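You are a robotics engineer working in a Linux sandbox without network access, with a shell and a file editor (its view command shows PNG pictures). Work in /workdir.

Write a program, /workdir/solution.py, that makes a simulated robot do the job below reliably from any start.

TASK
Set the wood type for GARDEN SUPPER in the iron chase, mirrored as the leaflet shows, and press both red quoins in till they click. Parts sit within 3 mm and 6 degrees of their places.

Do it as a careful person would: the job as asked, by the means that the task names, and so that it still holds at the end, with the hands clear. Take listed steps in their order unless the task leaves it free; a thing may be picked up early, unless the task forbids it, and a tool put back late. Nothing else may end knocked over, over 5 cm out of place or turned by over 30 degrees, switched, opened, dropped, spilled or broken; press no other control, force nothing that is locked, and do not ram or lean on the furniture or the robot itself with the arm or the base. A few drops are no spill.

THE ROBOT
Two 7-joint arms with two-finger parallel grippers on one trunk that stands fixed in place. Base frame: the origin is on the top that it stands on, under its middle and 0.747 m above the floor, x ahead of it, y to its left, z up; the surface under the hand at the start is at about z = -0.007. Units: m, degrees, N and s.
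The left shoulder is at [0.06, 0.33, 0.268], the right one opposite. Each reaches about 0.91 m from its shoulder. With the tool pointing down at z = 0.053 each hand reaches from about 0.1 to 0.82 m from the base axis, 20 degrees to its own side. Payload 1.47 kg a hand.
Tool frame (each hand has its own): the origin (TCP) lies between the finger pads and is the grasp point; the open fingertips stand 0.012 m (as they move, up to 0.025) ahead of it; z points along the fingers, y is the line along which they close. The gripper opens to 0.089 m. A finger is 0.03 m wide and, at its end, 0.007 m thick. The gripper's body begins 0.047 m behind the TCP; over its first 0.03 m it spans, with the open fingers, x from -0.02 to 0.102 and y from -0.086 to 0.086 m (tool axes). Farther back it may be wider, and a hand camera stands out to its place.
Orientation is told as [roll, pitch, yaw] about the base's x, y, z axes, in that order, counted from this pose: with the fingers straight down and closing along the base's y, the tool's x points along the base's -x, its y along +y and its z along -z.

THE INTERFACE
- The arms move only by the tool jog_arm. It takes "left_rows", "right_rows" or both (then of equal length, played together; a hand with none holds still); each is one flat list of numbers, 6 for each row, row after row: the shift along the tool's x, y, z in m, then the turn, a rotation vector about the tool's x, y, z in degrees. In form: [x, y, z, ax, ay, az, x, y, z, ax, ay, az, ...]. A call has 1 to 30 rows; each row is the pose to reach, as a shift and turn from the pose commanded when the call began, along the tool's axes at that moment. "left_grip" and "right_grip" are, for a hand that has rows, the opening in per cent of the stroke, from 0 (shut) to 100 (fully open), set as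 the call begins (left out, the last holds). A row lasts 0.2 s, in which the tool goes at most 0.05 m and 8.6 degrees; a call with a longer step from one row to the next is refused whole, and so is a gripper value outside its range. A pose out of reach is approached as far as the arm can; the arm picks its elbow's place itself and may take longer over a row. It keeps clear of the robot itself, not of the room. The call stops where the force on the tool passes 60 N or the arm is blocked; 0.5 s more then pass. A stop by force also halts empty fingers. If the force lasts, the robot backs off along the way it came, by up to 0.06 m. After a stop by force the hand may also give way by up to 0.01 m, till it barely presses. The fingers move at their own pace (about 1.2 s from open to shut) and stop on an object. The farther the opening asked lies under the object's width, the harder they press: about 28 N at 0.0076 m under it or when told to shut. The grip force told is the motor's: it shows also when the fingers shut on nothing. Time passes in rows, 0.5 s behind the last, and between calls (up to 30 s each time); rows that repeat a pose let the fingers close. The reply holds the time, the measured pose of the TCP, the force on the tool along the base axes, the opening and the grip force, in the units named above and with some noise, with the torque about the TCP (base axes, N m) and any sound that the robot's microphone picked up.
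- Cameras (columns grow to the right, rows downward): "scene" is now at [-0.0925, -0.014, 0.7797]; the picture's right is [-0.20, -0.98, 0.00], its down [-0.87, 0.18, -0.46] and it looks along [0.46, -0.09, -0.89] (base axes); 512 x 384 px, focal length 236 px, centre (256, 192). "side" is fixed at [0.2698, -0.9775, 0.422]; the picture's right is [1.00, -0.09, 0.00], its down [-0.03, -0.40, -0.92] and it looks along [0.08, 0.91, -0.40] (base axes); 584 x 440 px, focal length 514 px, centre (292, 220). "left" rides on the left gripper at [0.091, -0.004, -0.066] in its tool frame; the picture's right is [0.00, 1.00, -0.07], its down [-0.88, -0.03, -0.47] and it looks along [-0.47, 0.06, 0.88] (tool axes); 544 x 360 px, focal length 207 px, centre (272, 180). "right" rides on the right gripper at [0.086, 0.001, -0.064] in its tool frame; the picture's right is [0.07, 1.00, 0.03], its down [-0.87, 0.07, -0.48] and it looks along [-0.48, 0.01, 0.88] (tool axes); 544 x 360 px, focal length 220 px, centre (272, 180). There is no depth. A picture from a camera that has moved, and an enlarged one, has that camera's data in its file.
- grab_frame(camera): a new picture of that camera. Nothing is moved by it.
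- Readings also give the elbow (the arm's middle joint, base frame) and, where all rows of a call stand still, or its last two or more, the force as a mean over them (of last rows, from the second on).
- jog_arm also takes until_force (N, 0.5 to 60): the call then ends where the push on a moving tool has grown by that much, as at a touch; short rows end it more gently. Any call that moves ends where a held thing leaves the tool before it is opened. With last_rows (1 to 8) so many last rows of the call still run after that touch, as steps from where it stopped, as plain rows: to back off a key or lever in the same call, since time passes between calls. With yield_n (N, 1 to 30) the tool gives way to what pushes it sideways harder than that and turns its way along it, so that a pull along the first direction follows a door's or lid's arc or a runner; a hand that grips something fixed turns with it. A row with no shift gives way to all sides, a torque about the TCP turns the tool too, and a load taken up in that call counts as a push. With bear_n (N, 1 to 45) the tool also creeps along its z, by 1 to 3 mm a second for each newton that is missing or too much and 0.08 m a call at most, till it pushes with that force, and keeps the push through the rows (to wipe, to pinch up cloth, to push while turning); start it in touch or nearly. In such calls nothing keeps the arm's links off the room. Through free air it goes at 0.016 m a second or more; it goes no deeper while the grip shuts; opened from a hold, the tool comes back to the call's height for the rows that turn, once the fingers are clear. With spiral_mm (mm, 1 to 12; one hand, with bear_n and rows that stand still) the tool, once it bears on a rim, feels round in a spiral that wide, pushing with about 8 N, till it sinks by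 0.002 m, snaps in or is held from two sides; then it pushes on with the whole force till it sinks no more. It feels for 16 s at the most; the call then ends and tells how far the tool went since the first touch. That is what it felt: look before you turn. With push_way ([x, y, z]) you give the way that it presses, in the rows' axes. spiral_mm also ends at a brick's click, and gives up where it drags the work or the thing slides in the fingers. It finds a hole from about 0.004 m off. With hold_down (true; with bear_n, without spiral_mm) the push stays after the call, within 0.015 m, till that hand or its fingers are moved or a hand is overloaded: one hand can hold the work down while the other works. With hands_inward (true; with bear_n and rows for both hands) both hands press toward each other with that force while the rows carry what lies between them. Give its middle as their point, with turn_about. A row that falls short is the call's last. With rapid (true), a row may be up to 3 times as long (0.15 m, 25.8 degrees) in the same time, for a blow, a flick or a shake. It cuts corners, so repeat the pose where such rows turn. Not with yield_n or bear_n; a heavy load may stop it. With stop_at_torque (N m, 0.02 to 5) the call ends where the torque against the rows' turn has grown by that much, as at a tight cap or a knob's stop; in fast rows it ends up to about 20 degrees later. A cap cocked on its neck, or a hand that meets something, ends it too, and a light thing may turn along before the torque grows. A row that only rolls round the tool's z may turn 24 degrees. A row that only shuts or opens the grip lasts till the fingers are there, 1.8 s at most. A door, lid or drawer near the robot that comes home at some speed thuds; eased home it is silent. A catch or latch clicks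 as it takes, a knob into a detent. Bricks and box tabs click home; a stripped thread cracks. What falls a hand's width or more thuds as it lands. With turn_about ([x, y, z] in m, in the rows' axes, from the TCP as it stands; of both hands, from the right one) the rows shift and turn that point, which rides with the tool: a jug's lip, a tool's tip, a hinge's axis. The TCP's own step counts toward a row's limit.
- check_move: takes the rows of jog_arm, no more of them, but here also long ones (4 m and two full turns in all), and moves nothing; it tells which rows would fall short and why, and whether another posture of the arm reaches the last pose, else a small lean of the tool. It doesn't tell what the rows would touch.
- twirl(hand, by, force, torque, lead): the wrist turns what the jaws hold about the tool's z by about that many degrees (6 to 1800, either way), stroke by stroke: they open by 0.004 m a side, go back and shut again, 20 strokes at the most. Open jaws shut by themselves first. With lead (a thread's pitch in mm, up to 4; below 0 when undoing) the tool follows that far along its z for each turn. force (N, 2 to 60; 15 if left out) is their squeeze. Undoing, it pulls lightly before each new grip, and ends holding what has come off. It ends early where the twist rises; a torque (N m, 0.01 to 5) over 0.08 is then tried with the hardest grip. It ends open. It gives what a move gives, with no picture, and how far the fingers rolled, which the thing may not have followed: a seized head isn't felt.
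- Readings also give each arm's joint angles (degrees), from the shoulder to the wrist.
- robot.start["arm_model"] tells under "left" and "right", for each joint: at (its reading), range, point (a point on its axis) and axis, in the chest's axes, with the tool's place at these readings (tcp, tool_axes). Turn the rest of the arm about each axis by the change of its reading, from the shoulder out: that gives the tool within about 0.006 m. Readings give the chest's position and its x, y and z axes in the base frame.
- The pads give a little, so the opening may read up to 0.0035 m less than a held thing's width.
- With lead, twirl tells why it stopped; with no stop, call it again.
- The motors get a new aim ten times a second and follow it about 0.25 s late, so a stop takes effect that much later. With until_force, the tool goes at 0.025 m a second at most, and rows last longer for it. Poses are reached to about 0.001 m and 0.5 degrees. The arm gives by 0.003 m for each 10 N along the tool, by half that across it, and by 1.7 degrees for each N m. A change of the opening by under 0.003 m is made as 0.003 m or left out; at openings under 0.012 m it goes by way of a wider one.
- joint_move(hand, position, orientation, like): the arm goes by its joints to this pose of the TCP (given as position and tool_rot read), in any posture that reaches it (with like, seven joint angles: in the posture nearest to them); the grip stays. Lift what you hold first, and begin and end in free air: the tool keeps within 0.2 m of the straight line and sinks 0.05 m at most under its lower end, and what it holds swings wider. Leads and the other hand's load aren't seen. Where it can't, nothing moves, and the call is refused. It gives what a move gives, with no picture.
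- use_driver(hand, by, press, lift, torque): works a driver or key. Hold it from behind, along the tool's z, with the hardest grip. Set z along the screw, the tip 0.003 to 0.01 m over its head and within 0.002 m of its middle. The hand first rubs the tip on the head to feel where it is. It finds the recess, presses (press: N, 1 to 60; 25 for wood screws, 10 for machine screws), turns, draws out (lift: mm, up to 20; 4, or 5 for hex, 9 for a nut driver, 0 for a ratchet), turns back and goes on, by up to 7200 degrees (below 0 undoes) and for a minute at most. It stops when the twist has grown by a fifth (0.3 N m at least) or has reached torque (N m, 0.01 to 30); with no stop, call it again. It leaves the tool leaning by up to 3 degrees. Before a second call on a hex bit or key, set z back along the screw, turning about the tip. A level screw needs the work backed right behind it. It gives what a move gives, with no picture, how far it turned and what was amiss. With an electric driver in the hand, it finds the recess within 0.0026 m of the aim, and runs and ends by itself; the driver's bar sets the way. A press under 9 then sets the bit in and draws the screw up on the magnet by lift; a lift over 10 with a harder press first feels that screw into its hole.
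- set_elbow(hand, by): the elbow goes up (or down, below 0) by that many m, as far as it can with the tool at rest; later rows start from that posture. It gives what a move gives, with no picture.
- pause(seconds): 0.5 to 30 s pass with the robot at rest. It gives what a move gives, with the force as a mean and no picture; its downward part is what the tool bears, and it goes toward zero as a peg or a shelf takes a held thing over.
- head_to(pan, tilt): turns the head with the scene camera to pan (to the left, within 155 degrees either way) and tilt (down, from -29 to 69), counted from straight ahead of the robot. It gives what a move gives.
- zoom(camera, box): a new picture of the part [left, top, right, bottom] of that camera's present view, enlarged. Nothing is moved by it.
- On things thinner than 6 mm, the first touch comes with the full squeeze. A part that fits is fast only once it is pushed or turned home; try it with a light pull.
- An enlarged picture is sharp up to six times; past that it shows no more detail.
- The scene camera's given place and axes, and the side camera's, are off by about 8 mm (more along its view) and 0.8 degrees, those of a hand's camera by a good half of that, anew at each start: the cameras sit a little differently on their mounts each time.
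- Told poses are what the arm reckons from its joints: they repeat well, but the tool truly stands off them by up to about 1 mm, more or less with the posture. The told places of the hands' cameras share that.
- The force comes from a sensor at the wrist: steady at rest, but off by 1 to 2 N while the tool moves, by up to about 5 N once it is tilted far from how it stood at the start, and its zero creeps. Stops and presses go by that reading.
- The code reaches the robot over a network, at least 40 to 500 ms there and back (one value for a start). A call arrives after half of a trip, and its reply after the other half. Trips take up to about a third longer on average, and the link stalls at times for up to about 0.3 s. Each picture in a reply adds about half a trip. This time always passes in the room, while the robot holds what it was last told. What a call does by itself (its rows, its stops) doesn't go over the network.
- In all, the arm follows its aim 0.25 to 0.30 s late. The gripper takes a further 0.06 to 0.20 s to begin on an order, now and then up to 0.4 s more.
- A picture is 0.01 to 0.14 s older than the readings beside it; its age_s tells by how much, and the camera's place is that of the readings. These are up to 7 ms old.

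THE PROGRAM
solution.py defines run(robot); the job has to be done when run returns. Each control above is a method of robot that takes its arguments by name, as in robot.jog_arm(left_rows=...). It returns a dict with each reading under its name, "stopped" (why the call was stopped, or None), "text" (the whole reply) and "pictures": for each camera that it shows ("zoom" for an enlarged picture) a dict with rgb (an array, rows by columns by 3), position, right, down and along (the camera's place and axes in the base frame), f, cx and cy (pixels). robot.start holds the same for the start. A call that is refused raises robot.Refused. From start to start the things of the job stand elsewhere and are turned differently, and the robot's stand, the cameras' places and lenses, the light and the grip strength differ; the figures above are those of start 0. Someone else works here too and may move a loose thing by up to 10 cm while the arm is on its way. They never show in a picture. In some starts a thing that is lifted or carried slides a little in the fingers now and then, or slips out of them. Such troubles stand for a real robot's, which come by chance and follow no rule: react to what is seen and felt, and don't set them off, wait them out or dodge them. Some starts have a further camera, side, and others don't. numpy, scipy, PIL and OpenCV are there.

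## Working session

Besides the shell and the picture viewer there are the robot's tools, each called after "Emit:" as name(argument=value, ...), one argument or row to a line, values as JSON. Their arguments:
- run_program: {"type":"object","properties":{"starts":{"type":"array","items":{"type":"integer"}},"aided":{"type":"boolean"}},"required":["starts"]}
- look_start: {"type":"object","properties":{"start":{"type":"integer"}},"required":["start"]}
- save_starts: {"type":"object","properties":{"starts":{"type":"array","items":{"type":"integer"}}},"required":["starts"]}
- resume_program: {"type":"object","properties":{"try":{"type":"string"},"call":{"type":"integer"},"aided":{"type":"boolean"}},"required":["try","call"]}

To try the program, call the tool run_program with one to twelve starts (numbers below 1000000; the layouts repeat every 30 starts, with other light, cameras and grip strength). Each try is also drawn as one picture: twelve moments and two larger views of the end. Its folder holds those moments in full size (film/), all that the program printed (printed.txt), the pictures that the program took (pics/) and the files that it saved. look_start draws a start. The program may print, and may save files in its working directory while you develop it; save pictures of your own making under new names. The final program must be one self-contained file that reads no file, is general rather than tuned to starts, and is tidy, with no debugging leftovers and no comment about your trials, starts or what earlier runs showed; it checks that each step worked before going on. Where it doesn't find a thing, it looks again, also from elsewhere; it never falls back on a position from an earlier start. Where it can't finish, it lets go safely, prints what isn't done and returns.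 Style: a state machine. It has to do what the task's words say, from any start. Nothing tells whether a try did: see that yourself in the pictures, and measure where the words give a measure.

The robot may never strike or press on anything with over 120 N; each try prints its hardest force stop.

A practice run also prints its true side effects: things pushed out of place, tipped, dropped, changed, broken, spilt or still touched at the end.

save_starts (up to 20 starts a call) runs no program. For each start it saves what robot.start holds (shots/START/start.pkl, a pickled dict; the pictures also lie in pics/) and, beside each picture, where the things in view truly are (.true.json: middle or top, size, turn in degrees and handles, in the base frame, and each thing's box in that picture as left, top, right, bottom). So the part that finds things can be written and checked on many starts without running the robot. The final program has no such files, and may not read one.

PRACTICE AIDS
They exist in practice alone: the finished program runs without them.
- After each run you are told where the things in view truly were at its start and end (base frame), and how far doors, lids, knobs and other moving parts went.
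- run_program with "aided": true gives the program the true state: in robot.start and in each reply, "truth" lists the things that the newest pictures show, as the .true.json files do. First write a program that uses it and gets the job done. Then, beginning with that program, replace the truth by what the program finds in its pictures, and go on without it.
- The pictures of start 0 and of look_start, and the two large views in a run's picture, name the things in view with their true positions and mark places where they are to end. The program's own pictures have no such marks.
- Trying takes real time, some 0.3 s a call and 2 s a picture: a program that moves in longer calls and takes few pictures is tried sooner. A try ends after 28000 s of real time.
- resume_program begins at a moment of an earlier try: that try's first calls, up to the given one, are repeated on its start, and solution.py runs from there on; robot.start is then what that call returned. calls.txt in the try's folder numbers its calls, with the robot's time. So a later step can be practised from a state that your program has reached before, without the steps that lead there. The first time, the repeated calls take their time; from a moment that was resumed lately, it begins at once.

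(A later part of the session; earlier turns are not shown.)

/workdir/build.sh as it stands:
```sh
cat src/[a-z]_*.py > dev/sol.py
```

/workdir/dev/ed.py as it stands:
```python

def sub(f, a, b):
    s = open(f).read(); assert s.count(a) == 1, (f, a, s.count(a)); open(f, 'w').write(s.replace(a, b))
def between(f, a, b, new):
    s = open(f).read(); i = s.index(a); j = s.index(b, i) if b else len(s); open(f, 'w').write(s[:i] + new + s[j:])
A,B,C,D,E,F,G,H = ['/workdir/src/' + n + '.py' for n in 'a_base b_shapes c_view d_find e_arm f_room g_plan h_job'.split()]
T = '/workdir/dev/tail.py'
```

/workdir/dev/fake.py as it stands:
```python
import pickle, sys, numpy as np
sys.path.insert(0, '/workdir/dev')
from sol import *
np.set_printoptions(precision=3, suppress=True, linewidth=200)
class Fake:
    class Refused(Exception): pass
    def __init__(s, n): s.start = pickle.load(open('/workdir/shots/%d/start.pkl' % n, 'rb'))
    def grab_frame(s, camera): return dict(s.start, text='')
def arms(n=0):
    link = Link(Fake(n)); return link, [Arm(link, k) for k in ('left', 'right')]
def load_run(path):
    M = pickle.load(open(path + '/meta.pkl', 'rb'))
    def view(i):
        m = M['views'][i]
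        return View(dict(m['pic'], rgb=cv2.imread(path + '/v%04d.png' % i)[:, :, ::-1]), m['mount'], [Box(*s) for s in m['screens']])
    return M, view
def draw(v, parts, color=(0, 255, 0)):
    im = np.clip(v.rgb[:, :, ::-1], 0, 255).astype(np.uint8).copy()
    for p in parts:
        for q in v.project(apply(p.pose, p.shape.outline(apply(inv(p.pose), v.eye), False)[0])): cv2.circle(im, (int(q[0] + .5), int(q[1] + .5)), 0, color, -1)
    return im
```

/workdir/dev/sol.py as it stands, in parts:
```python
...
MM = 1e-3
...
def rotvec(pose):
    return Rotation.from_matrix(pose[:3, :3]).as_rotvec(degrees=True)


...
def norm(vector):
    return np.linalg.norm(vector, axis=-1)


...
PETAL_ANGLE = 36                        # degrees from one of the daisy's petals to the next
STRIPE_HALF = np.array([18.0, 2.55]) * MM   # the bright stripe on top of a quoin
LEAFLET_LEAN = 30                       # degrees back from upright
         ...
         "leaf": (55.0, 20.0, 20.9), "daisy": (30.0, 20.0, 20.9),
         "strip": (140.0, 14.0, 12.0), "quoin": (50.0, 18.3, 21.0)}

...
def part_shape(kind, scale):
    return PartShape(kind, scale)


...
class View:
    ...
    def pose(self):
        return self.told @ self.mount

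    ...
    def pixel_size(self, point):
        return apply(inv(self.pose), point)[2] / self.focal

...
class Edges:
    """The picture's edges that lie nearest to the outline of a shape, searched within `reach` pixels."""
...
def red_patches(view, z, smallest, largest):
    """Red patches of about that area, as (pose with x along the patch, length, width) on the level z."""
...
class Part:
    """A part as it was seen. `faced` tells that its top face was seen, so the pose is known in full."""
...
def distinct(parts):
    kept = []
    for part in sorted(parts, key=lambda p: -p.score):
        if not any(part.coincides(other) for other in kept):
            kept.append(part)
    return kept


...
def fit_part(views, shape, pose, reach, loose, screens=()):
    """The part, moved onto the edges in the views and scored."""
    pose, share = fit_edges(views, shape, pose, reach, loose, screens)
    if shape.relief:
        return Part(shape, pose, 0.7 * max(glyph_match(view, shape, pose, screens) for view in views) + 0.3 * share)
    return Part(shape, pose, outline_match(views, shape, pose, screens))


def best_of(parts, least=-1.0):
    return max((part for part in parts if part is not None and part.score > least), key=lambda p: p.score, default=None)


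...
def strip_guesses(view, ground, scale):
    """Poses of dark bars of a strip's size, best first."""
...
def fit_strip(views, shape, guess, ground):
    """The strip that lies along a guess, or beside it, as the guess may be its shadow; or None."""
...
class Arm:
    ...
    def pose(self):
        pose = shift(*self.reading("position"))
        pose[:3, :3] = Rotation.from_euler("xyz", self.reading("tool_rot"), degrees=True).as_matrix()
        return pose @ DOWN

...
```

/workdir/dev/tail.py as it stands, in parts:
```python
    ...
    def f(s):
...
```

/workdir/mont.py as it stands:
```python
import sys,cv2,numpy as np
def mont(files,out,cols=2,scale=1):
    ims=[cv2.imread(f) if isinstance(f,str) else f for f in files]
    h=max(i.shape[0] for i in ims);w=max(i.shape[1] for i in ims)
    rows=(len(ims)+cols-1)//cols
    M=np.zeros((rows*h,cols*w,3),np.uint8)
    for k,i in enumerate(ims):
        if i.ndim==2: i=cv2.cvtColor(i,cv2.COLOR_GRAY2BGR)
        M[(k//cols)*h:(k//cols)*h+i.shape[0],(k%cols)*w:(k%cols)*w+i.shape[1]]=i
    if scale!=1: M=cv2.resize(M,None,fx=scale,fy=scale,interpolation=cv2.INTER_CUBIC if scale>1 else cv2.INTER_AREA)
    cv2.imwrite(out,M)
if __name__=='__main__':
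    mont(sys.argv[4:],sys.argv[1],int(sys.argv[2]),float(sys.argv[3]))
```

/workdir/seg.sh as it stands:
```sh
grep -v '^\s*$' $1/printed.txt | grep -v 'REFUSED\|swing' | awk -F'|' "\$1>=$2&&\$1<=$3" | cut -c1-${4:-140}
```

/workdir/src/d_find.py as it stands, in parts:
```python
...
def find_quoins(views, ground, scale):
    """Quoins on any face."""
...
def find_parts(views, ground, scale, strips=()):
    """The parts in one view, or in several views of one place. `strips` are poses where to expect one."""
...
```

```bash
cd /workdir && sh seg.sh runs/034_start100 690 790 170; echo; sh seg.sh runs/034_start101 560 600 130; echo; sh seg.sh runs/034_start99 680 706 130; ls runs/034_start100/v07[0-3]*.png | xargs -n1 basename | tr '\n' ' '
```

```text
693|1261   leave [-0.7  0.6  2.5] [ 1.2 -2.5  2.4]
697|1266   sits quoin True 0.78 [-0.6  3.2  0. ] [0.  0.  0.2]
697|1266   PRESS_QUOIN
707|1295   HEARD heard: snap
708|1296   STOP jog_arm stopped in row 4 (right hand): the held thing left the tool; the commanded pose is now the measured one
716|1311 LOOK quoin (row 7, place 2) -> None
721|1323   around [  34.9 -175.6] ['quoin 0.88 [  37 -177   ', 'daisy 0.76 [  -1 -370   ', 'daisy 0.72 [34 38 10] ya']
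728|1341 LOOK quoin (row 7, place 2) -> None
732|1349   around [199.9 329.9] []
735|1366   around [ 199.9 -330.1] ['strip 0.84 [ 216 -311   ']
738|1377   around [159.9 479.9] []
740|1390   around [ 99.9 189.9] []
743|1404   around [  99.9 -190.1] []
760|1412 survey quoin 0.91 (35,-176); strip 0.67 (298,-89); strip 0.64 (163,304); strip 0.59 (595,567); strip 0.57 (292,566); strip 0.84 (216,-311); daisy 0.76 (-1,-370);
767|1472 LOOK quoin (row 7, place 2) -> None
772|1485   around [  34.9 -175.7] ['quoin 0.88 [  37 -178   ']
779|1505 LOOK quoin (row 7, place 2) -> None
781|1510   around [284.8  87.7] []
783|1519   around [454.8  87.7] ['strip 0.77 [532 116   2]']
785|1530   around [284.8 -62.3] []
787|1540   around [284.8 237.7] []
789|1551   around [114.8  87.7] []

561|1034   grip True score 0.80 1 [-0.2  0.2  3.8] [ 0.2 -0.4  0.2] tip 17.8 at 4 0 err[ 0.7 -0.5  0.5] y-0 T1
562|1034   chase True [265.9 -17.5   1.7] -96.97 share 0.98
564|1039   slide True [-1.9 -3.   1.7] [ 1.1  0.4 -0.6]
565|1040   leave [-1.7 -4.1  1.8] [ 0.6  0.9 -0.7]
569|1045   sits U True 0.91 [-1.2 -3.8  0. ] [0.  0.  0.2]
573|1048 LOOK S (row 5, place 6) -> S 0.91 [371 204   9] yaw169 tilt0 err[ 0.5 -0.1  0.1] y0 T0
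578|1058   pick left cost 0.9 lean 0 open 7.0 w 32.0/32.2 -> lift
579|1059   RECOVER
581|1062   HEARD heard: thud
583|1065   around [370.4 204.6] ['S 0.84 [369 203   5] yaw']
587|1074 LOOK S (row 5, place 6) -> S 0.89 [372 203   9] yaw165 tilt0 err[ 0.1 -0.8 -0.1] y0 T0
587|1074   CHECK_FORME
592|1081   chase True [265.9 -17.9   1.5] -97.02 share 1.00
592|1081   sits N True 0.84 [-0.3  0.2  0.5] [-0.9  1.   0.4]
592|1081   sits E True 0.87 [-0.1  0.2  0.6] [-0.6 -1.2  0.2]
592|1081   sits D True 0.87 [-0.5  0.2  0.5] [-0.7 -1.4  0.3]
592|1081   sits R True 0.88 [-1.8  0.   0.4] [-1.7  2.1 -0.1]
592|1081   sits A True 0.88 [-2.1  0.1  0.6] [-1.3  2.  -0. ]
592|1081   sits G True 0.89 [-1.9  0.1  0.9] [-1.1 -0.1 -0.4]
592|1081   sits leaf True 0.89 [-0.7  0.7 -0.1] [-0.8  0.9  0.2]
592|1081   sits daisy True 0.90 [-1.   0.8 -0.1] [-0.8  0.2  0.1]
592|1081   sits leaf True 0.86 [-0.5  0.9  0.2] [-0.5 -0.7 -0.1]
592|1081   sits R True 0.89 [-0.3 -4.3  0.2] [ 0.4  0.  -0.2]
592|1081   sits E True 0.89 [-0.3 -4.  -0.1] [-0.5 -1.7  0.1]
592|1081   sits P True 0.91 [-0.8 -3.5 -0. ] [ 0.1 -0.6  0.4]
592|1081   sits P True 0.90 [-1.8 -3.7 -0.1] [-0.5  1.8 -0. ]
592|1081   sits U True 0.93 [-1.5 -3.8  0.1] [-0.5 -0.5  0.2]
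596|1093 LOOK S (row 5, place 6) -> S 0.92 [372 204   9] yaw165 tilt0 err[ 0.1 -0.5  0.6] y0 T0

682|1377   grip True score 0.78 45 [-0.2 -0.1  1.7] [-0.3 -0.1  0.1] tip 15.3 at -0 0
688|1386   chase True [316.7 -70.9   1.8] -95.33 share 0.72 HIGH 1.00
692|1395   leave [0.4 0.7 1.2] [-0.3  0.2  0.7]
696|1400   sits quoin True 0.99 [1.  0.8 0. ] [ 0.   0.  -0.1]
696|1400   PRESS_QUOIN
701|1413   STOP jog_arm stopped in row 9 (left hand): the force on the tool passed its limit at 60 N (the readings are from after 
701|1413   HEARD heard: snap
703|1417   REVIEW
v0711.png v0716.png v0721.png v0723.png v0728.png v0732.png v0735.png v0738.png 
```

```bash
cd /workdir && python3 mont.py q.png 3 1 runs/034_start100/v07{11,16,21,23,28}.png runs/034_start100/v0697.png; python3 - <<'E'
import sys; sys.path.insert(0,'/workdir/dev')
from fake import *
M,view=load_run('/workdir/runs/034_start100')
for i in (711,716,721,723,728): print(i,view(i).eye)
E
sed -n 150,338p src/d_find.py
```

```text
711 [ 0.098 -0.167  0.177]
716 [-0.024 -0.187  0.18 ]
721 [ 0.039 -0.178  0.265]
723 [ 0.1   -0.17   0.179]
728 [-0.021 -0.189  0.182]
        found.append(fit_part([view], shape, top @ shift(z=-shape.half[2] - shape.relief), 2 * MM, (5, 5, 4, 6, 6, 8)))
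    return best_of(found, 0.68)


def confirm_block(views, view, block):
    """A block that was found in one of the views, fitted to them all; None if they disagree."""
    shape, ray = block.shape, unit(block.pose[:3, 3] - view.eye)
    others = [other for other in views if other is not view]
    top = shift(z=shape.half[2] + shape.relief)
    square = resting_frames(block.pose)[0]
    fits = []
    for guess in (block.pose, levelled(block.pose @ top @ square) @ inv(top @ square)):
        guess = max((shift(*ray * d * MM) @ guess for d in sorted(np.arange(-15, 16, 1.5), key=abs)),
                    key=lambda pose: sum(glyph_match(other, shape, pose) for other in others))
        fits.append(fit_part(views, shape, guess, 2.5 * MM, (6, 6, 6, 12, 12, 12)))
    if shape.kind == "daisy":
        pose = best_of(fits).pose
        fits += [fit_part(views, shape, pose @ turn(z=angle), 1.5 * MM, (3, 3, 3, 6, 6, 6))
                 for angle in range(PETAL_ANGLE, 180, PETAL_ANGLE)]
    return max((fit for fit in fits if fit.score > 0.72), default=None,
               key=lambda fit: fit.score + 0.3 * outline_match(views, Silhouette(shape), fit.pose))


def find_blocks(view, ground, scale):
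    """Blocks that stand with the glyph up, level or leaning."""
    picture, valid, places = level_map(view, ground + 3 * MM + 23.3 * MM * scale, 1.0 * MM)
    wood = cv2.GaussianBlur(woodness(picture), (0, 0), 0.9)
    dy, dx = np.gradient(wood) * ndimage.binary_erosion(valid, iterations=3)
    weight = 1 / (dx * dx + dy * dy + 0.06 ** 2)
    xx, xy, yy = (cv2.GaussianBlur(product * weight, (0, 0), 8) for product in (dx * dx, dx * dy, dy * dy))
    busy = (xx + yy) / 2 - np.hypot((xx - yy) / 2, xy)
    normals = unit(np.array([(0, 0, 1), (0.28, 0, 1), (-0.28, 0, 1), (0, 0.28, 1), (0, -0.28, 1)]))
    blocks = []
    for at in peaks(busy * valid, 13, 0.025, 24):
        if all(block.box.distance(places[at] - (0, 0, 8 * MM)) > 0 for block in blocks):
            block = identify_block(view, places[at], normals, scale)
            blocks += [block] * (block is not None)
    return blocks


def strip_guesses(view, ground, scale):
    """Poses of dark bars of a strip's size, best first."""
    step = 1.0 * MM
    half = part_shape("strip", scale).half
    top = ground + 4 * MM + 2 * half[2]
    picture, valid, places = level_map(view, top, step)
    shade = cv2.GaussianBlur(np.log(picture[..., 1] + picture[..., 2] + 10), (0, 0), 1.0)
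    slopes = np.dstack(np.gradient(shade)[::-1]) * ndimage.binary_erosion(valid, iterations=3)[..., None]
    side = int(np.hypot(*valid.shape))
    middle = (np.array(valid.shape[::-1]) - 1) / 2
    origin = places[0, 0] + (*middle * step, 0)
    length, width = round(2 * half[0] / step), 2 * half[1] / step
    rows, guesses = np.arange(side), []
    for angle in np.arange(0, 180, 2.5):
        plane = shift(*origin) @ turn(z=angle)
        warp = np.c_[plane[:2, :2], middle - plane[:2, :2] @ [side / 2, side / 2]]
        along, across = (np.tanh(cv2.warpAffine((slopes @ plane[:2, k]).astype(np.float32), warp, (side, side),
                                                flags=cv2.WARP_INVERSE_MAP | cv2.INTER_LINEAR) / 0.07) for k in (0, 1))
        runs = cv2.blur(across * (1 - 0.7 * abs(along)), (length // 3, 1))
        rises, falls = (cv2.dilate(sign * runs, np.ones((3, 1))) for sign in (1, -1))
        eye = apply(inv(plane), view.eye) / step
        flank = (eye[1] + side / 2 - rows) * 2 * half[2] / (view.eye[2] - ground)
        upper, lower = (np.clip(np.round(rows + sign * (width / 2 + np.maximum(sign * flank, 0))), 0, side - 1).astype(int)
                        for sign in (1, -1))
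        bar = np.minimum(rises[upper], falls[lower])
        thirds = [np.roll(bar, k * (length // 3), axis=1) for k in (-1, 0, 1)]
        score = (np.min(thirds, axis=0) + np.mean(thirds, axis=0)) / 2
        if score.max() > 0.25:
            for row, column in peaks(score, 25, 0.25, 4):
                place = shift((column - side / 2) * step, (row - side / 2) * step, -half[2])
                guesses.append(Part(part_shape("strip", scale), plane @ place, score[row, column]))
    return [guess.pose for guess in distinct(guesses)[:8]]


def fit_strip(views, shape, guess, ground):
    """The strip that lies along a guess, or beside it, as the guess may be its shadow; or None."""
    stereo = len(views) > 1
    guess = placed(levelled(guess), (*guess[:2, 3], ground + shape.half[2]))
    turns = [turn(z=yaw) @ turn(y=pitch) for yaw in np.arange(-3.75, 4, 1.25) for pitch in ((-3, 0, 3) if stereo else [0])]
    offsets = grid(np.arange(-24, 25, 2), np.arange(-21, 22, 1.5), (0, 3, 6, 9) if stereo else [4]) * MM @ guess[:3, :3].T
    scores = sweep(views, [Box(guess @ one, shape.half) for one in turns], offsets, 1.0 * MM)
    loose = (3, 3, 3, 6, 6, 2) if stereo else (3, 3, 2, 1, 1, 2)
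    strip = best_of(fit_part(views, shape, shift(*offset) @ guess @ turns[number], 1.5 * MM, loose)
                    for number, offset in best_places(scores, offsets, 6 if stereo else 3, 4 * MM))
    if strip and stereo:
        on_edge = shift(z=-1 * MM) @ strip.pose @ turn(x=90)
        strip = best_of([fit_part(views, shape, on_edge, 2 * MM, loose)], strip.score + 0.1) or strip
    if strip is None or strip.score < 0.5 or np.median(woodness(body_colours(views, shape, strip.pose), 1.0)) < 0.15:
        return None
    return strip


def stripe_seen(view, shape, pose):
    """Whether the top face of a quoin at that pose shows and bears the stripe."""
    if unit(apply(inv(pose), view.eye) - (0, 0, shape.half[2]))[2] < 0.2:
        return False
    x = np.linspace(-0.8, 0.8, 15) * STRIPE_HALF[0] * shape.scale
    lanes = [np.median(redness(view.colours(apply(pose, np.c_[x, 0 * x + y * MM, 0 * x + shape.half[2]]))))
             for y in range(-7, 8)]
    return min(lanes[4:11]) < min(max(lanes[:4]), max(lanes[11:])) * 0.5


def find_quoins(views, ground, scale):
    """Quoins on any face."""
    shape, quoins = part_shape("quoin", scale), []
    rests = [turn(z=angle) @ roll for angle in (0, -20, 20) for roll in (turn(), turn(x=90))]
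    for patch, length, _ in red_patches(views[0], ground + 12 * MM, 3e-4, 32e-4):
        if not 0.04 < length < 0.09 or any(quoin.box.distance(patch[:3, 3]) < 0 for quoin in quoins):
            continue
        fits = [fit_edges(views, Silhouette(shape), patch @ rest, 6 * MM, (6, 6, 5, 6, 6, 10)) for rest in rests]
        pose, share = max(fits, key=lambda fit: fit[1])
        colours = body_colours(views, shape, pose)
        yellowness = max(0, np.median((colours[:, 1] - colours[:, 2]) / (colours[:, 0] + 10)))
        if share < 0.5 or np.percentile(redness(colours), 70) < 0.36 + 0.4 * yellowness:
            continue
        faces = [pose @ turn(x=angle) for angle in (0, 90, 180, 270)]
        faced = best_of(fit_part(views, shape, face, 2.5 * MM, (4, 4, 4, 8, 8, 5))
                        for face in faces if any(stripe_seen(view, shape, face) for view in views))
        quoins.append(faced or Part(shape, pose, share, faced=False))
    return quoins


def fit_tumbled(views, shape, poses, offsets, count, spacing, screens):
    """Blocks fitted by their outlines alone, from the best places to which these poses can be slid; the best first."""
    scores = sweep(views, [Box(pose, shape.half).reframed(resting_frames(pose)[0]) for pose in poses], offsets, 1.5 * MM)
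    places = (best_places(scores, offsets, count, spacing) if spacing else
              [(number, offsets[scores[number].argmax()]) for number in np.argsort(-scores.max(axis=1))[:count]])
    return distinct(fit_body(views, shape, shift(*offset) @ poses[number], screens) for number, offset in places)


def fit_body(views, shape, pose, screens):
    pose, _ = fit_edges(views, Silhouette(shape), pose, 3 * MM, (4, 4, 4, 8, 8, 8), screens)
    return Part(shape, pose, outline_match(views, Silhouette(shape), pose, screens), faced=False)


def ink_share(views, shape, pose, screens):
    """How much of a block's face looks like a glyph and not like bare wood; None if no view shows that face."""
    wood = np.percentile(woodness(body_colours(views, shape, pose), 1.0), 60)
    points = apply(pose, grid(*[np.linspace(-0.75, 0.75, 9)] * 2, [1]) * shape.half)
    colours = [view.colours(points)[view.shows(points, screens)] for view in views
               if unit(apply(inv(pose), view.eye) - (0, 0, shape.half[2]))[2] > 0.2]
    return np.mean(woodness(np.vstack(colours), 1.0) < wood - 0.45) if sum(map(len, colours)) > 25 else None


def find_tumbled(views, shape, middle, radius, grounds, known):
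    """A block of that shape that lies or leans on any face near a point, and is none of the known boxes; or None."""
    rolls = (turn(x=90), turn(y=90), turn(x=180))
    rests = [shift(*middle[:2], -apply(roll, shape.bounds.corners())[:, 2].min()) @ turn(z=yaw) @ roll
             for yaw in range(0, 180, 9) for roll in rolls]
    offsets = grid(*[np.arange(-radius, radius, 2.5 * MM)] * 2, grounds)
    spots = offsets + (*middle[:2], 12 * MM)
    wooden = np.mean([woodness(view.colours(spots), 1.0) > 0.35 for view in views], axis=0) > 0.4
    offsets = offsets[np.all([wooden] + [box.distance(spots) > 5 * MM for box in known], axis=0)]
    if not len(offsets):
        return None
    screens = [box.grown(-0.5 * MM) for box in known if box.distance(spots).min() < 0.03]
    blocks = fit_tumbled(views, shape, rests, offsets, 10, 8 * MM, screens)
    leans = [turn(x=angle) for angle in (-40, -20, 0, 20, 40)] + [turn(y=angle) for angle in (-40, -20, 20, 40)]
    for block in blocks[:3]:
        poses = [placed(turn(z=yaw) @ lean @ roll, block.pose[:3, 3])
                 for yaw, lean, roll in itertools.product(range(0, 180, 10), leans, rolls)]
        blocks += fit_tumbled(views, shape, poses, grid(*[np.arange(-10, 11, 2) * MM] * 3), 10, 0, screens)
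        if best_of(blocks, 0.8):
            break
    block = best_of((block for block in blocks if all(box.distance(block.pose[:3, 3]) > 5 * MM for box in screens)), 0.3)
    if block is None:
        return None
    long_axis = np.eye(3)[shape.half.argmax()]
    faces = [fit_body(views, shape, block.pose @ turn(*long_axis * angle), screens) for angle in (0, 90, 180, 270)]
    shares = [ink_share(views, shape, face.pose, screens) for face in faces]
    block = faces[np.argmax([0.15 * face.score if share is None else share for face, share in zip(faces, shares)])]
    seen = [(view, identify_block(view, apply(block.pose, (0, 0, shape.half[2])), [block.pose[:3, 2]], shape.scale))
            for view in views]
    return best_of(confirm_block(views, view, one) for view, one in seen if one) or block


def find_parts(views, ground, scale, strips=()):
    """The parts in one view, or in several views of one place. `strips` are poses where to expect one."""
    parts = []
    for view in views:
        for block in find_blocks(view, ground, scale):
            if len(views) == 1:
                parts.append(block)
            elif not any(part and part.kind == block.kind and part.coincides(block) for part in parts):
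                parts.append(confirm_block(views, view, block))
    parts += [quoin for quoin in find_quoins(views, ground, scale) if not any(map(quoin.coincides, filter(None, parts)))]
    for guess in (*strips, *(strip_guesses(views[0], ground, scale) if len(views) == 1 else ())):
        parts.append(fit_strip(views, part_shape("strip", scale), guess, ground))
    return distinct(part for part in parts if part)
```

View /workdir/q.png

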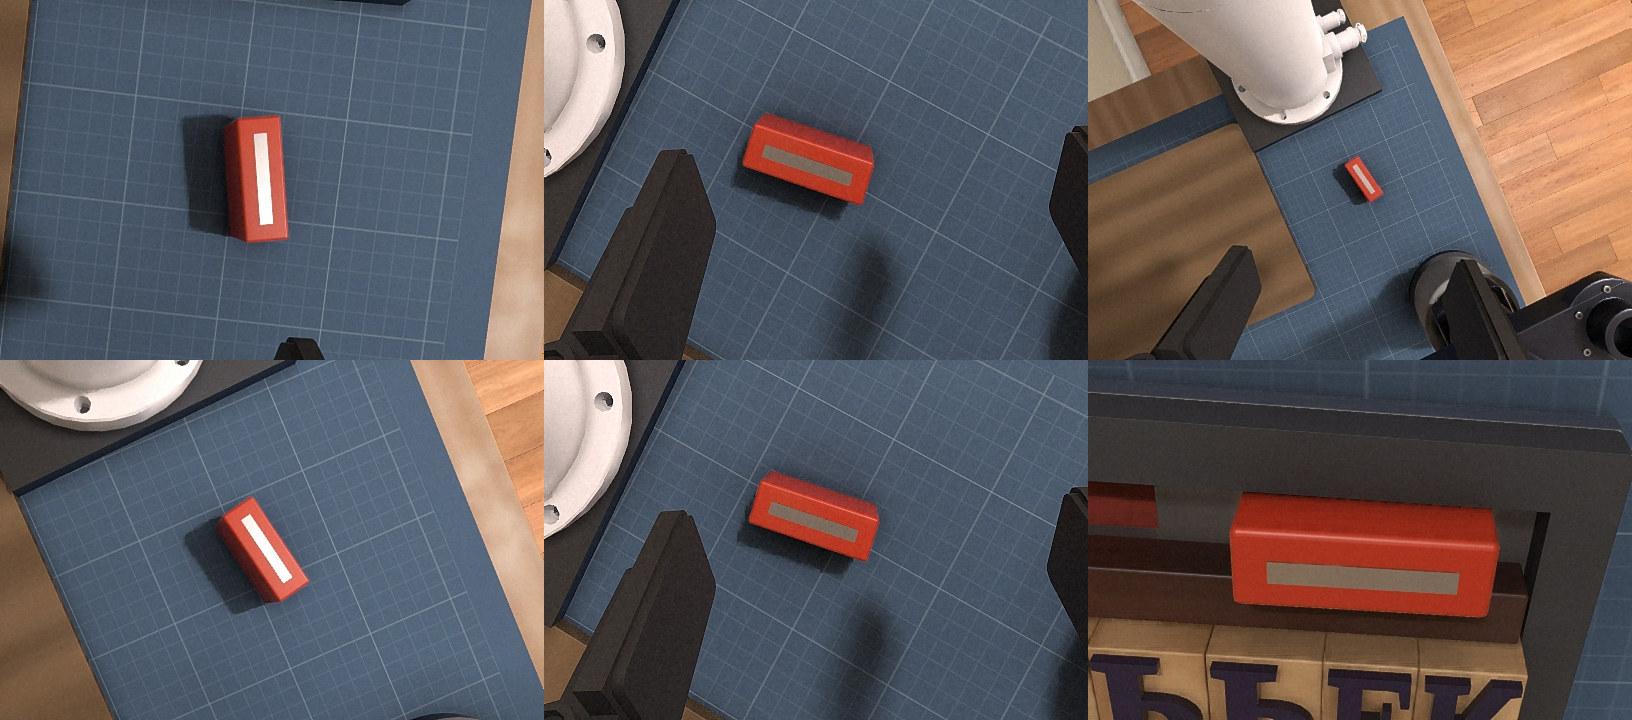

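```bash
cd /workdir && python3 - <<'E'
import sys; sys.path.insert(0,'/workdir/dev')
from fake import *
M,view=load_run('/workdir/runs/034_start100'); sh=part_shape('quoin',M['scale']); print(M['table'],M['scale'])
ims=[]
for I in ((711,716),(723,728)):
    V=[view(i) for i in I]
    print([(p[:3,3],l,w) for p,l,w in red_patches(V[0],M['table']+.012,3e-4,32e-4)])
    for W in (V,V[:1],V[1:]):
        Q=find_quoins(W,M['table'],M['scale']); print([(q.score,q.pose[:3,3],rotvec(q.pose),q.faced) for q in Q])
    P=find_parts(V,M['table'],M['scale']); print([(p.kind,p.score,p.pose[:3,3]) for p in P])
    ims.append(np.hstack([draw(v,P) for v in V]))
cv2.imwrite('q.png',np.vstack(ims))
E
grep ' cal ' runs/034_start100/printed.txt; sed -n 1,60p src/d_find.py
```

```text
-0.008051544170537583 1.0436899388358545
[(array([ 0.043, -0.18 ,  0.004]), 0.05497751998901367, 0.019529497146606446), (array([ 0.036, -0.178,  0.004]), 0.054360881805419925, 0.02459528923034668)]
[(np.float64(0.5964285714285714), array([ 0.036, -0.178,  0.003]), array([ 0.832,  1.455, 98.452]), True)]
[(np.float64(0.9), array([ 0.038, -0.178,  0.005]), array([-1.092, -0.69 , 98.535]), True)]
[(np.float64(0.9888888888888889), array([ 0.035, -0.179,  0.006]), array([ 0.487,  0.331, 98.505]), True)]
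[('quoin', np.float64(0.5964285714285714), array([ 0.036, -0.178,  0.003]))]
[(array([ 0.042, -0.179,  0.004]), 0.05445246505737305, 0.017852294921875), (array([ 0.036, -0.177,  0.004]), 0.05402033615112305, 0.02418183898925781), (array([-0.102, -0.165,  0.004]), 0.10372902679443359, 0.042362190246582034)]
[(np.float64(0.55), array([ 0.036, -0.178,  0.002]), array([ 0.522,  1.535, 98.351]), True)]
[(np.float64(0.9714285714285715), array([ 0.038, -0.177,  0.006]), array([-2.836,  1.862, 99.756]), True)]
[(np.float64(0.961111111111111), array([ 0.035, -0.179,  0.006]), array([ 0.848, -0.071, 98.64 ]), True)]
[('quoin', np.float64(0.55), array([ 0.036, -0.178,  0.002]))]
22|29 cal left 1.0434 [304.5  87.1   0.8] -95.59
35|52 cal right 1.044 [304.8  87.6   1.3] -95.45


# ---------------------------------------------------------------- finding the parts

class Part:
    """A part as it was seen. `faced` tells that its top face was seen, so the pose is known in full."""

    def __init__(self, shape, pose, score, faced=True):
        self.shape, self.kind, self.pose, self.score, self.faced = shape, shape.kind, pose, score, faced

    @property
    def box(self):
        return self.shape.bounds.moved(self.pose)

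    @property
    def upright(self):
        return self.faced and self.pose[2, 2] > 0.8

    @property
    def credible(self):
        return self.score > 0.7

    def coincides(self, other):
        """Whether both are sightings of one thing."""
        return any(a.box.distance([*b.pose[:2, 3], a.pose[2, 3]]) < 1 * MM for a, b in ((self, other), (other, self)))


def distinct(parts):
    kept = []
    for part in sorted(parts, key=lambda p: -p.score):
        if not any(part.coincides(other) for other in kept):
            kept.append(part)
    return kept


def level_map(view, z, step):
    """The view laid out on the level z: the picture, where it is valid, and each pixel's place."""
    corners = view.on_level(np.array([(0, 0), (0, 1), (1, 0), (1, 1)]) * (view.size - 1), z)
    corners = np.clip(corners, *(view.on_level(view.size / 2, z) + [[-0.3], [0.3]]))
    low, high = corners.min(axis=0), corners.max(axis=0)
    x, y = np.meshgrid(np.arange(low[0], high[0], step), np.arange(low[1], high[1], step))
    places = np.dstack([x, y, np.full_like(x, z)])
    return view.sample(view.project(places)), view.shows(places.reshape(-1, 3)).reshape(x.shape), places


def peaks(values, width, least, most):
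    """Row and column of the highest local maxima."""
    rows, columns = np.nonzero((values == ndimage.maximum_filter(values, width)) & (values > least))
    return sorted(zip(rows, columns), key=lambda at: -values[at])[:most]


TEMPLATE_STEP = 1.25 * MM


@lru_cache(maxsize=None)
def glyph_templates(slope):
    """Every glyph at every turn as seen along y with that slope, in groups of one window size."""
    groups = []
    for width, kinds in ((32, [kind for kind in GLYPHS if kind != "leaf"]), (48, ["leaf"])):
        ticks = (np.arange(2 * width) - width + 0.5) * TEMPLATE_STEP / 2
```

View /workdir/q.png

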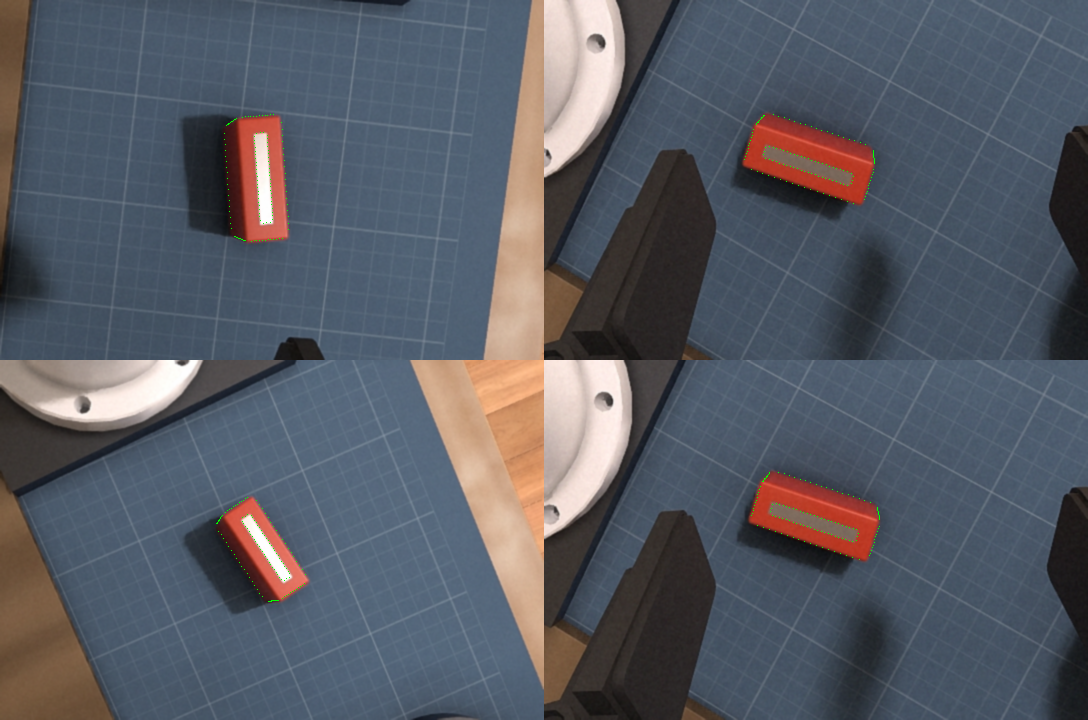

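```bash
cd /workdir && cat > dev/rset.py <<'E'
import re,glob,sys; sys.path.insert(0,'/workdir/dev')
from fake import *
from multiprocessing import Pool
def cases():
    out=[]
    for d in sorted(glob.glob('/workdir/runs/02[2345]*')+glob.glob('/workdir/runs/03[14]*')):
        for l in open(d+'/printed.txt'):
            m=re.match(r'(\d+)\|\d+ LOOK (strip|quoin) .*-> (\S+) ?(\S*)',l)
            if m and m[3] in ('None',m[2]) and (m[3]=='None' or float(m[4])<.85): out.append(dict(d=d,n=int(m[1]),kind=m[2],score=m[4]))
    return out
def work(c):
    M,view=load_run(c['d']); V=[view(i) for i in [i for i in sorted(M['views']) if i<=c['n']][-2:]]; sh=part_shape(c['kind'],M['scale'])
    if c['kind']=='quoin': P=find_quoins(V,M['table'],M['scale'])
    else: P=[fit_strip(V,sh,g,M['table']) for v in V for g in strip_guesses(v,M['table'],M['scale'])[:3]]
    P=distinct(p for p in P if p)[:2]; t=''
    for p in P:
        F=[fit_part([v],sh,p.pose,1.5*MM,(1,1,2,.5,.5,.5)) for v in V]
        t+=' | %.2f %s -> %s'%(p.score,(p.pose[:3,3]*1e3).round().astype(int),' '.join('%.2f/%.0f'%(f.score,norm((f.pose-p.pose)[:3,3])*1e3) for f in F))
    if not c['score']: cv2.imwrite('/tmp/r_%s_%d.png'%(c['d'].split('/')[-1],c['n']),cv2.resize(draw(V[0],P),(408,270)))
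    return t
if __name__=='__main__':
    C=cases(); R=Pool(2).map(work,C)
    for c,t in zip(C,R): print(c['d'].split('/')[-1],c['n'],c['kind'],c['score'] or 'None',t)
E
rm -f /tmp/r_*; python3 dev/rset.py
```

```text
022_start14 334 strip 0.82  | 0.69 [421 213   8] -> 0.93/1 0.92/2
022_start14 717 strip 0.72  | 0.75 [398  -8  11] -> 0.75/1 0.73/1 | 0.73 [469 -49   4] -> 1.00/2 1.00/1
022_start18 333 strip 0.83  | 0.82 [ 361 -328   10] -> 0.98/1 0.95/1
022_start18 352 strip None  | 0.94 [ 419 -290    9] -> 0.95/0 0.98/1
022_start18 457 strip 0.67  | 0.97 [ 171 -375    2] -> 1.00/0 0.94/1
022_start4 340 strip 0.81  | 0.81 [ 393 -119    1] -> 0.93/2 0.97/1 | 0.58 [389 -24   4] -> 0.57/1 0.75/1
022_start4 906 strip 0.71  | 0.75 [160  36  -3] -> 1.00/1 1.00/1
022_start4 974 strip 0.71  | 0.71 [160  36  -3] -> 1.00/2 1.00/1
022_start4 1014 strip None  | 0.97 [160  36  -3] -> 0.99/2 1.00/2 | 0.82 [346  -1   0] -> 0.88/0 0.81/1
022_start4 1041 strip 0.72  | 0.72 [160  36  -4] -> 1.00/1 1.00/1
022_start4 1177 strip 0.75  | 0.78 [160  36  -4] -> 1.00/1 1.00/1
022_start4 1211 strip 0.81  | 0.86 [160  36  -5] -> 1.00/1 1.00/0
022_start6 580 strip 0.82  | 0.82 [ 331 -357    9] -> 0.89/1 0.94/1
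022_start6 873 strip None  | 0.72 [775 -86   2] -> 0.00/0 0.73/0 | 0.71 [605  23   4] -> 0.43/0 0.75/2
022_start6 877 strip 0.54  | 0.57 [359 574  10] -> 0.62/0 0.55/0
022_start6 893 strip None 
022_start6 910 strip None  | 0.61 [759  82   7] -> 0.60/1 0.63/1 | 0.59 [609  40   7] -> 0.64/2 0.60/3
022_start6 920 strip None  | 0.66 [749  91  11] -> 0.00/0 0.61/0 | 0.53 [649 213  11] -> 0.58/2 0.51/1
022_start6 925 strip 0.75  | 0.75 [ 479 -159    9] -> 0.97/2 0.86/0
022_start6 945 strip 0.65  | 0.85 [ 346 -196   10] -> 1.00/2 0.99/0
022_start6 1005 strip 0.69  | 0.74 [ 299 -138    9] -> 0.79/0 0.64/1
022_start6 1069 strip 0.69  | 0.70 [ 300 -136   10] -> 0.84/0 0.61/1
022_start6 1091 strip 0.65  | 0.96 [ 299 -120    9] -> 0.95/0 0.93/0
022_start6 1117 strip 0.60  | 1.00 [184  13   3] -> 1.00/1 1.00/0
022_start6 1171 strip 0.63  | 0.84 [173   7   3] -> 1.00/0 1.00/1
022_start6 1189 strip 0.79  | 0.79 [122 -25   2] -> 1.00/0 1.00/1
022_start6 1228 quoin 0.72  | 0.72 [ 461 -137   14] -> 0.87/2 1.00/1
022_start6 1240 quoin 0.79  | 0.79 [ 459 -138   13] -> 0.91/1 1.00/1
024_start33 196 strip 0.69  | 0.69 [ 354 -234    9] -> 0.80/2 0.97/1
024_start33 244 strip 0.77  | 0.90 [ 473 -311    9] -> 0.92/2 0.96/2 | 0.78 [ 383 -282    9] -> 0.79/1 0.97/1
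024_start33 348 strip 0.80  | 0.80 [ 474 -311    9] -> 0.95/0 0.71/1
024_start37 501 strip 0.83  | 0.84 [ 523 -248    4] -> 1.00/1 0.97/1 | 0.61 [ 639 -243    3] -> 0.63/2 0.73/0
024_start37 763 quoin 0.78  | 0.78 [ 287 -372    9] -> 0.96/0 0.80/0
024_start38 189 strip 0.77  | 0.82 [ 214 -169    1] -> 0.98/0 1.00/1
024_start39 327 strip 0.82  | 0.82 [ 338 -345    4] -> 0.87/1 0.97/1
024_start40 245 strip None  | 1.00 [ 313 -227    4] -> 0.88/2 1.00/2
024_start42 816 quoin 0.69  | 0.69 [113  39   0] -> 0.90/2 0.92/3
024_start42 842 quoin 0.76  | 0.76 [ 499 -311    7] -> 1.00/2 0.89/2
024_start47 383 strip 0.81  | 0.82 [ 326 -231    4] -> 0.98/1 0.87/1
024_start47 581 strip 0.73  | 0.78 [ 420 -295    4] -> 0.94/0 0.88/1
024_start47 619 quoin 0.77  | 0.77 [ 479 -162    9] -> 1.00/2 0.90/3
024_start47 654 quoin 0.79  | 0.79 [ 179 -221    8] -> 1.00/4 0.92/2
024_start49 268 strip 0.84  | 0.85 [ 126 -222    7] -> 0.79/0 0.93/0
024_start49 290 strip 0.68  | 0.68 [ 380 -307   10] -> 0.93/2 0.77/1
024_start49 652 strip 0.78  | 0.79 [ 310 -232   10] -> 0.73/1 0.88/1
024_start49 690 quoin None  | 0.75 [450  -3  10] -> 0.97/2 0.82/2
024_start50 627 quoin 0.76  | 0.76 [ 285 -288    8] -> 0.94/3 1.00/2 | 0.31 [ 271 -175   14] -> 0.34/0 0.29/0
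024_start50 661 quoin 0.71  | 0.71 [ 167 -300    7] -> 1.00/3 0.90/3
025_start14 194 strip 0.76  | 0.82 [185 -61   2] -> 1.00/1 1.00/1 | 0.74 [255 -44   9] -> 0.74/2 0.83/0
025_start22 530 strip 0.74  | 0.76 [ 507 -282    3] -> 1.00/0 0.69/1
025_start23 308 strip 0.74  | 0.74 [ 486 -391    3] -> 0.80/2 0.98/2
025_start23 521 strip None 
025_start23 559 strip 0.72  | 0.73 [ 475 -282    2] -> 0.86/1 0.98/1
025_start23 595 quoin 0.73  | 0.73 [ 316 -426    6] -> 0.97/2 0.91/1
025_start23 652 quoin 0.80  | 0.80 [ 187 -375    6] -> 0.89/3 0.90/2
025_start24 632 strip None 
025_start24 638 strip None  | 0.59 [249 456   9] -> 0.65/0 0.55/0
025_start24 642 strip None  | 0.75 [537  78  -4] -> 0.74/0 0.89/1
025_start24 657 strip None  | 0.62 [  81 -526   -3] -> 0.63/0 0.62/0 | 0.54 [  71 -473    6] -> 0.67/2 0.49/0
025_start26 229 strip 0.78  | 0.92 [ 359 -215    7] -> 0.93/1 0.94/1 | 0.82 [ 435 -217    7] -> 0.73/0 1.00/1
025_start26 610 strip None 
025_start26 617 strip None  | 0.95 [ 435 -217    7] -> 0.99/0 0.94/0
025_start26 621 strip None  | 0.59 [605 193   4] -> 0.80/0 0.46/1 | 0.55 [551 133   5] -> 0.45/1 0.60/0
025_start26 639 strip None 
025_start26 704 quoin 0.73  | 0.73 [ 236 -232   11] -> 1.00/1 0.68/1
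025_start26 760 quoin 0.75  | 0.75 [180 -34   5] -> 1.00/1 0.90/1
025_start26 799 quoin 0.76  | 0.76 [180 -34   4] -> 0.92/2 1.00/2 | 0.40 [264 -10  -5] -> 0.85/0 0.12/0
025_start33 253 strip 0.67  | 0.84 [ 355 -234   10] -> 0.81/1 0.95/1
025_start33 592 strip None 
025_start33 598 strip None  | 0.53 [539 -40  10] -> 0.60/0 0.50/0
025_start33 615 strip None  | 0.60 [ 224 -437    8] -> 0.40/0 0.79/1 | 0.55 [ 239 -520    8] -> 0.53/0 0.56/0
025_start33 621 strip None 
025_start33 708 quoin 0.65  | 0.65 [235 384  15] -> 0.92/2 0.90/2
025_start37 967 quoin 0.78  | 0.78 [180  20   2] -> 1.00/2 0.93/1
025_start37 1063 quoin 0.84  | 0.84 [ 440 -279    9] -> 1.00/0 0.82/1
025_start37 1110 quoin 0.81  | 0.81 [ 439 -279    9] -> 1.00/0 0.83/1
025_start37 1157 quoin 0.78  | 0.78 [ 440 -280    9] -> 0.90/0 0.80/1
025_start37 1204 quoin 0.80  | 0.80 [ 440 -280    9] -> 1.00/0 0.80/1
025_start37 1298 quoin 0.82  | 0.82 [ 440 -280    9] -> 1.00/0 0.80/1
025_start40 253 strip None  | 0.77 [ 403 -164    4] -> 0.80/1 0.72/1
025_start40 695 quoin 0.80  | 0.80 [  37 -178    5] -> 0.90/1 0.91/1
025_start40 764 quoin 0.72  | 0.76 [204 -99   8] -> 0.49/1 0.90/1
025_start40 783 quoin 0.70  | 0.82 [ 204 -100    7] -> 0.49/1 0.93/1
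025_start40 809 quoin 0.80  | 0.85 [ 380 -132    8] -> 0.47/0 1.00/0
025_start41 533 strip 0.79  | 0.79 [ 197 -252    4] -> 0.97/1 0.99/1
025_start41 608 quoin 0.83  | 0.83 [ 245 -372    9] -> 0.99/1 0.65/1
025_start48 285 strip 0.71  | 0.70 [ 360 -327    8] -> 0.99/2 0.95/1
025_start48 423 strip 0.79  | 0.79 [ 321 -520    7] -> 0.96/2 0.93/2
025_start48 698 strip None 
031_start14 196 strip 0.78  | 0.78 [468 -51   1] -> 1.00/0 1.00/1 | 0.66 [400 -23   7] -> 0.68/1 0.40/1
031_start21 516 strip 0.84  | 0.82 [ 276 -443   11] -> 1.00/2 0.90/1 | 0.56 [ 257 -539    4] -> 0.40/1 0.81/0
031_start37 335 strip 0.83  | 0.76 [ 522 -248    5] -> 1.00/2 0.97/2
031_start43 634 quoin None  | 0.54 [168 -48   5] -> 0.84/3 0.82/3
031_start43 640 quoin None  | 0.60 [168 -48   5] -> 0.79/3 0.93/3 | 0.45 [264  35   1] -> 0.72/1 0.00/0
031_start43 644 quoin 0.79  | 0.79 [ 294 -280   11] -> 1.00/1 0.65/0
031_start43 703 quoin 0.66  | 0.66 [168 -48   5] -> 0.88/3 1.00/3
031_start49 491 strip 0.82  | 0.82 [ 310 -232   10] -> 0.76/1 0.90/0
031_start49 858 quoin 0.65  | 0.65 [ 277 -414   11] -> 0.63/1 0.83/2
031_start49 883 quoin 0.83  | 0.83 [450  -3  10] -> 0.90/1 0.99/2
031_start58 274 strip 0.73  | 0.87 [ 381 -266    7] -> 0.96/1 1.00/1
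031_start58 443 strip 0.77  | 0.77 [ 309 -432    7] -> 1.00/1 0.95/1
031_start58 696 quoin 0.69  | 0.69 [495   7   7] -> 0.99/3 1.00/2
031_start58 719 quoin 0.75  | 0.75 [ 199 -388   13] -> 1.00/3 0.71/0
031_start58 753 quoin 0.75  | 0.75 [ 437 -292   13] -> 1.00/1 0.71/1
031_start58 762 quoin 0.72  | 0.72 [ 437 -292   13] -> 1.00/1 0.84/0
034_start100 397 strip 0.79  | 0.79 [ 337 -157    5] -> 1.00/1 0.96/2
034_start100 679 quoin 0.80  | 0.80 [ 225 -106   10] -> 0.98/1 1.00/2
034_start100 716 quoin None  | 0.60 [  36 -178    3] -> 0.90/3 0.95/3
034_start100 728 quoin None  | 0.55 [  36 -178    2] -> 0.90/3 0.93/3
034_start100 767 quoin None  | 0.60 [  36 -178    2] -> 0.90/3 0.92/3
034_start100 779 quoin None  | 0.57 [  36 -178    2] -> 0.94/4 0.94/4
034_start101 276 strip 0.73  | 0.73 [433 -54  -1] -> 0.94/1 0.95/1
034_start101 407 strip None 
034_start101 655 strip 0.71  | 0.95 [ 197 -252    4] -> 0.98/0 0.97/1
034_start101 720 quoin 0.83  | 1.00 [ 354 -389   10] -> 1.00/1 0.50/0 | 0.83 [ 244 -373   10] -> 0.90/2 1.00/0
034_start102 644 quoin 0.81  | 0.81 [113  39   1] -> 1.00/1 0.98/2
034_start90 634 quoin 0.78  | 0.78 [ 379 -518    5] -> 0.96/1 0.69/0
034_start90 669 quoin 0.75  | 0.75 [ 383 -211    4] -> 0.68/1 0.94/1
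034_start90 708 quoin 0.84  | 0.84 [ 440 -265   10] -> 0.61/0 1.00/0
034_start91 217 strip None  | 0.75 [294  64   7] -> 0.65/1 0.82/0 | 0.58 [281 -22   7] -> 0.69/0 0.55/0
034_start91 368 strip 0.82  | 0.82 [ 384 -253    6] -> 0.80/0 0.96/1
034_start91 575 strip 0.83  | 0.83 [ 522 -137    5] -> 0.99/1 0.95/0
034_start91 646 quoin 0.76  | 0.76 [ 380 -410    9] -> 0.73/1 0.72/1
034_start92 340 strip 0.79  | 0.94 [ 366 -303   11] -> 0.92/0 1.00/0 | 0.79 [ 404 -294   12] -> 0.82/1 0.86/1
034_start92 630 strip 0.69  | 0.87 [ 367 -303   12] -> 0.84/0 0.90/0
034_start92 688 quoin 0.82  | 0.82 [ 468 -180   11] -> 1.00/0 0.87/1
034_start92 719 quoin 0.81  | 0.81 [467 313  16] -> 0.90/1 1.00/1
034_start93 582 quoin 0.81  | 0.81 [235 384  15] -> 0.95/3 0.77/1
034_start94 206 strip 0.81  | 0.83 [ 298 -245    2] -> 0.87/0 0.76/0 | 0.54 [ 387 -324    1] -> 0.79/1 0.55/1
034_start94 693 quoin 0.84  | 0.84 [ 336 -352    7] -> 0.83/1 0.80/1
034_start94 734 quoin 0.64  | 0.64 [ 239 -413    6] -> 0.60/1 0.61/2
034_start95 684 quoin 0.65  | 0.65 [ 414 -370   12] -> 1.00/3 1.00/4
034_start95 712 quoin 0.73  | 0.73 [ 208 -361   12] -> 0.90/3 0.88/2
034_start96 315 strip 0.83  | 0.83 [ 331 -357    9] -> 0.94/0 1.00/1
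034_start98 538 strip 0.81  | 0.75 [ 395 -251    1] -> 0.99/1 0.98/0
034_start99 227 strip 0.84  | 0.84 [ 337 -345    6] -> 0.84/1 0.99/1
034_start99 599 strip None 
034_start99 606 strip 0.75  | 0.66 [ 401 -437    5] -> 1.00/1 0.85/2
```

```bash
cd /workdir && cat > dev/qres.py <<'E'
import re,glob,sys; sys.path.insert(0,'/workdir/dev')
from fake import *
from multiprocessing import Pool
def cases():
    out=[]
    for d in sorted(glob.glob('/workdir/runs/02[45]*')+glob.glob('/workdir/runs/03[14]*')):
        for l in open(d+'/printed.txt'):
            m=re.match(r'(\d+)\|\d+ LOOK (quoin) .*-> quoin.*tilt[0-4]$',l.strip())
            if m: out.append(dict(d=d,n=int(m[1])))
    return out
def work(c):
    M,view=load_run(c['d']); V=[view(i) for i in [i for i in sorted(M['views']) if i<=c['n']][-2:]]; sh=part_shape('quoin',M['scale'])
    p=best_of(find_quoins(V,M['table'],M['scale'])); R=[[] for _ in range(6)]
    for v in V:
        e=Edges(v,sh,p.pose,3); off=e.offsets*v.pixel_size(p.pose[:3,3])*1e3
        stripe=(abs(e.points[:,2]-sh.half[2])<1e-9); ax=abs(e.tangents).argmax(axis=1)
        for k,m in enumerate((~stripe&(ax==0)&(e.points[:,2]>0),~stripe&(ax==0)&(e.points[:,2]<0),~stripe&(ax==1),~stripe&(ax==2),stripe&(ax==0),stripe&(ax==1))): R[k]+=list(off[m&e.found])
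    return [np.mean(r) if r else np.nan for r in R]+[p.score]
if __name__=='__main__':
    C=cases(); R=np.array(Pool(2).map(work,C)); print(len(C),'top side, foot side, ends, uprights, stripe side, stripe end, score'); print(np.nanpercentile(R,[5,25,50,75,95],axis=0))
E
python3 dev/qres.py
```

```text
115 top side, foot side, ends, uprights, stripe side, stripe end, score
[[-0.283 -0.543 -0.46  -0.332  0.055  0.049  0.718]
 [-0.104 -0.343 -0.261 -0.107  0.124  0.136  0.812]
 [-0.06  -0.175 -0.142  0.058  0.183  0.197  0.886]
 [ 0.04  -0.082 -0.057  0.106  0.24   0.283  0.937]
 [ 0.131  0.009  0.066  0.212  0.31   0.369  0.98 ]]
```

```bash
cd /workdir && python3 - <<'E'
import sys; sys.path.insert(0,'dev')
from ed import *
sub(B,"np.array([18.0, 2.55]) * MM","np.array([18.2, 2.75]) * MM")
sub(B,'"quoin": (50.0, 18.3, 21.0)','"quoin": (50.3, 18.3, 21.3)')
sub(D,'''    return distinct(part for part in parts if part)
''','''    parts = distinct(part for part in parts if part)
    return [rescored(views, part) if len(views) > 1 and not part.shape.relief else part for part in parts]
''')
sub(D,'''def find_parts(views''','''def rescored(views, part):
    """The part, scored also view by view, since the views' told places disagree a little."""
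    alone = [fit_part([view], part.shape, part.pose, 1.5 * MM, (1, 1, 2, 0.5, 0.5, 0.5)).score for view in views]
    return Part(part.shape, part.pose, max(part.score, min(alone)), part.faced)


def find_parts(views''')
E
sh build.sh; python3 dev/qres.py; python3 - <<'E'
import sys; sys.path.insert(0,'/workdir/dev')
from fake import *
ims=[]
for d,n in (('034_start94',734),('031_start49',858)):
    M,view=load_run('/workdir/runs/'+d); V=[view(i) for i in [i for i in sorted(M['views']) if i<=n][-2:]]
    P=find_parts(V,M['table'],M['scale']); print([(p.kind,p.score,p.pose[:3,3],p.pose[2,:3]) for p in P])
    ims.append(np.hstack([cv2.resize(draw(v,P)[70:290,130:410],None,fx=2,fy=2) for v in V]))
cv2.imwrite('q.png',np.vstack(ims))
E
```

```text
115 top side, foot side, ends, uprights, stripe side, stripe end, score
[[-0.351 -0.461 -0.337 -0.209 -0.163 -0.156  0.774]
 [-0.163 -0.23  -0.121  0.009 -0.085 -0.064  0.87 ]
 [-0.068 -0.097 -0.008  0.152 -0.033 -0.004  0.929]
 [ 0.029 -0.006  0.098  0.231  0.031  0.07   0.964]
 [ 0.096  0.107  0.226  0.33   0.107  0.161  1.   ]]
[('quoin', np.float64(0.8397546897546899), array([ 0.239, -0.413,  0.006]), array([ 0.25 , -0.056,  0.967]))]
[('quoin', np.float64(0.8725749559082892), array([ 0.277, -0.413,  0.011]), array([ 0.009, -0.328,  0.945]))]
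```

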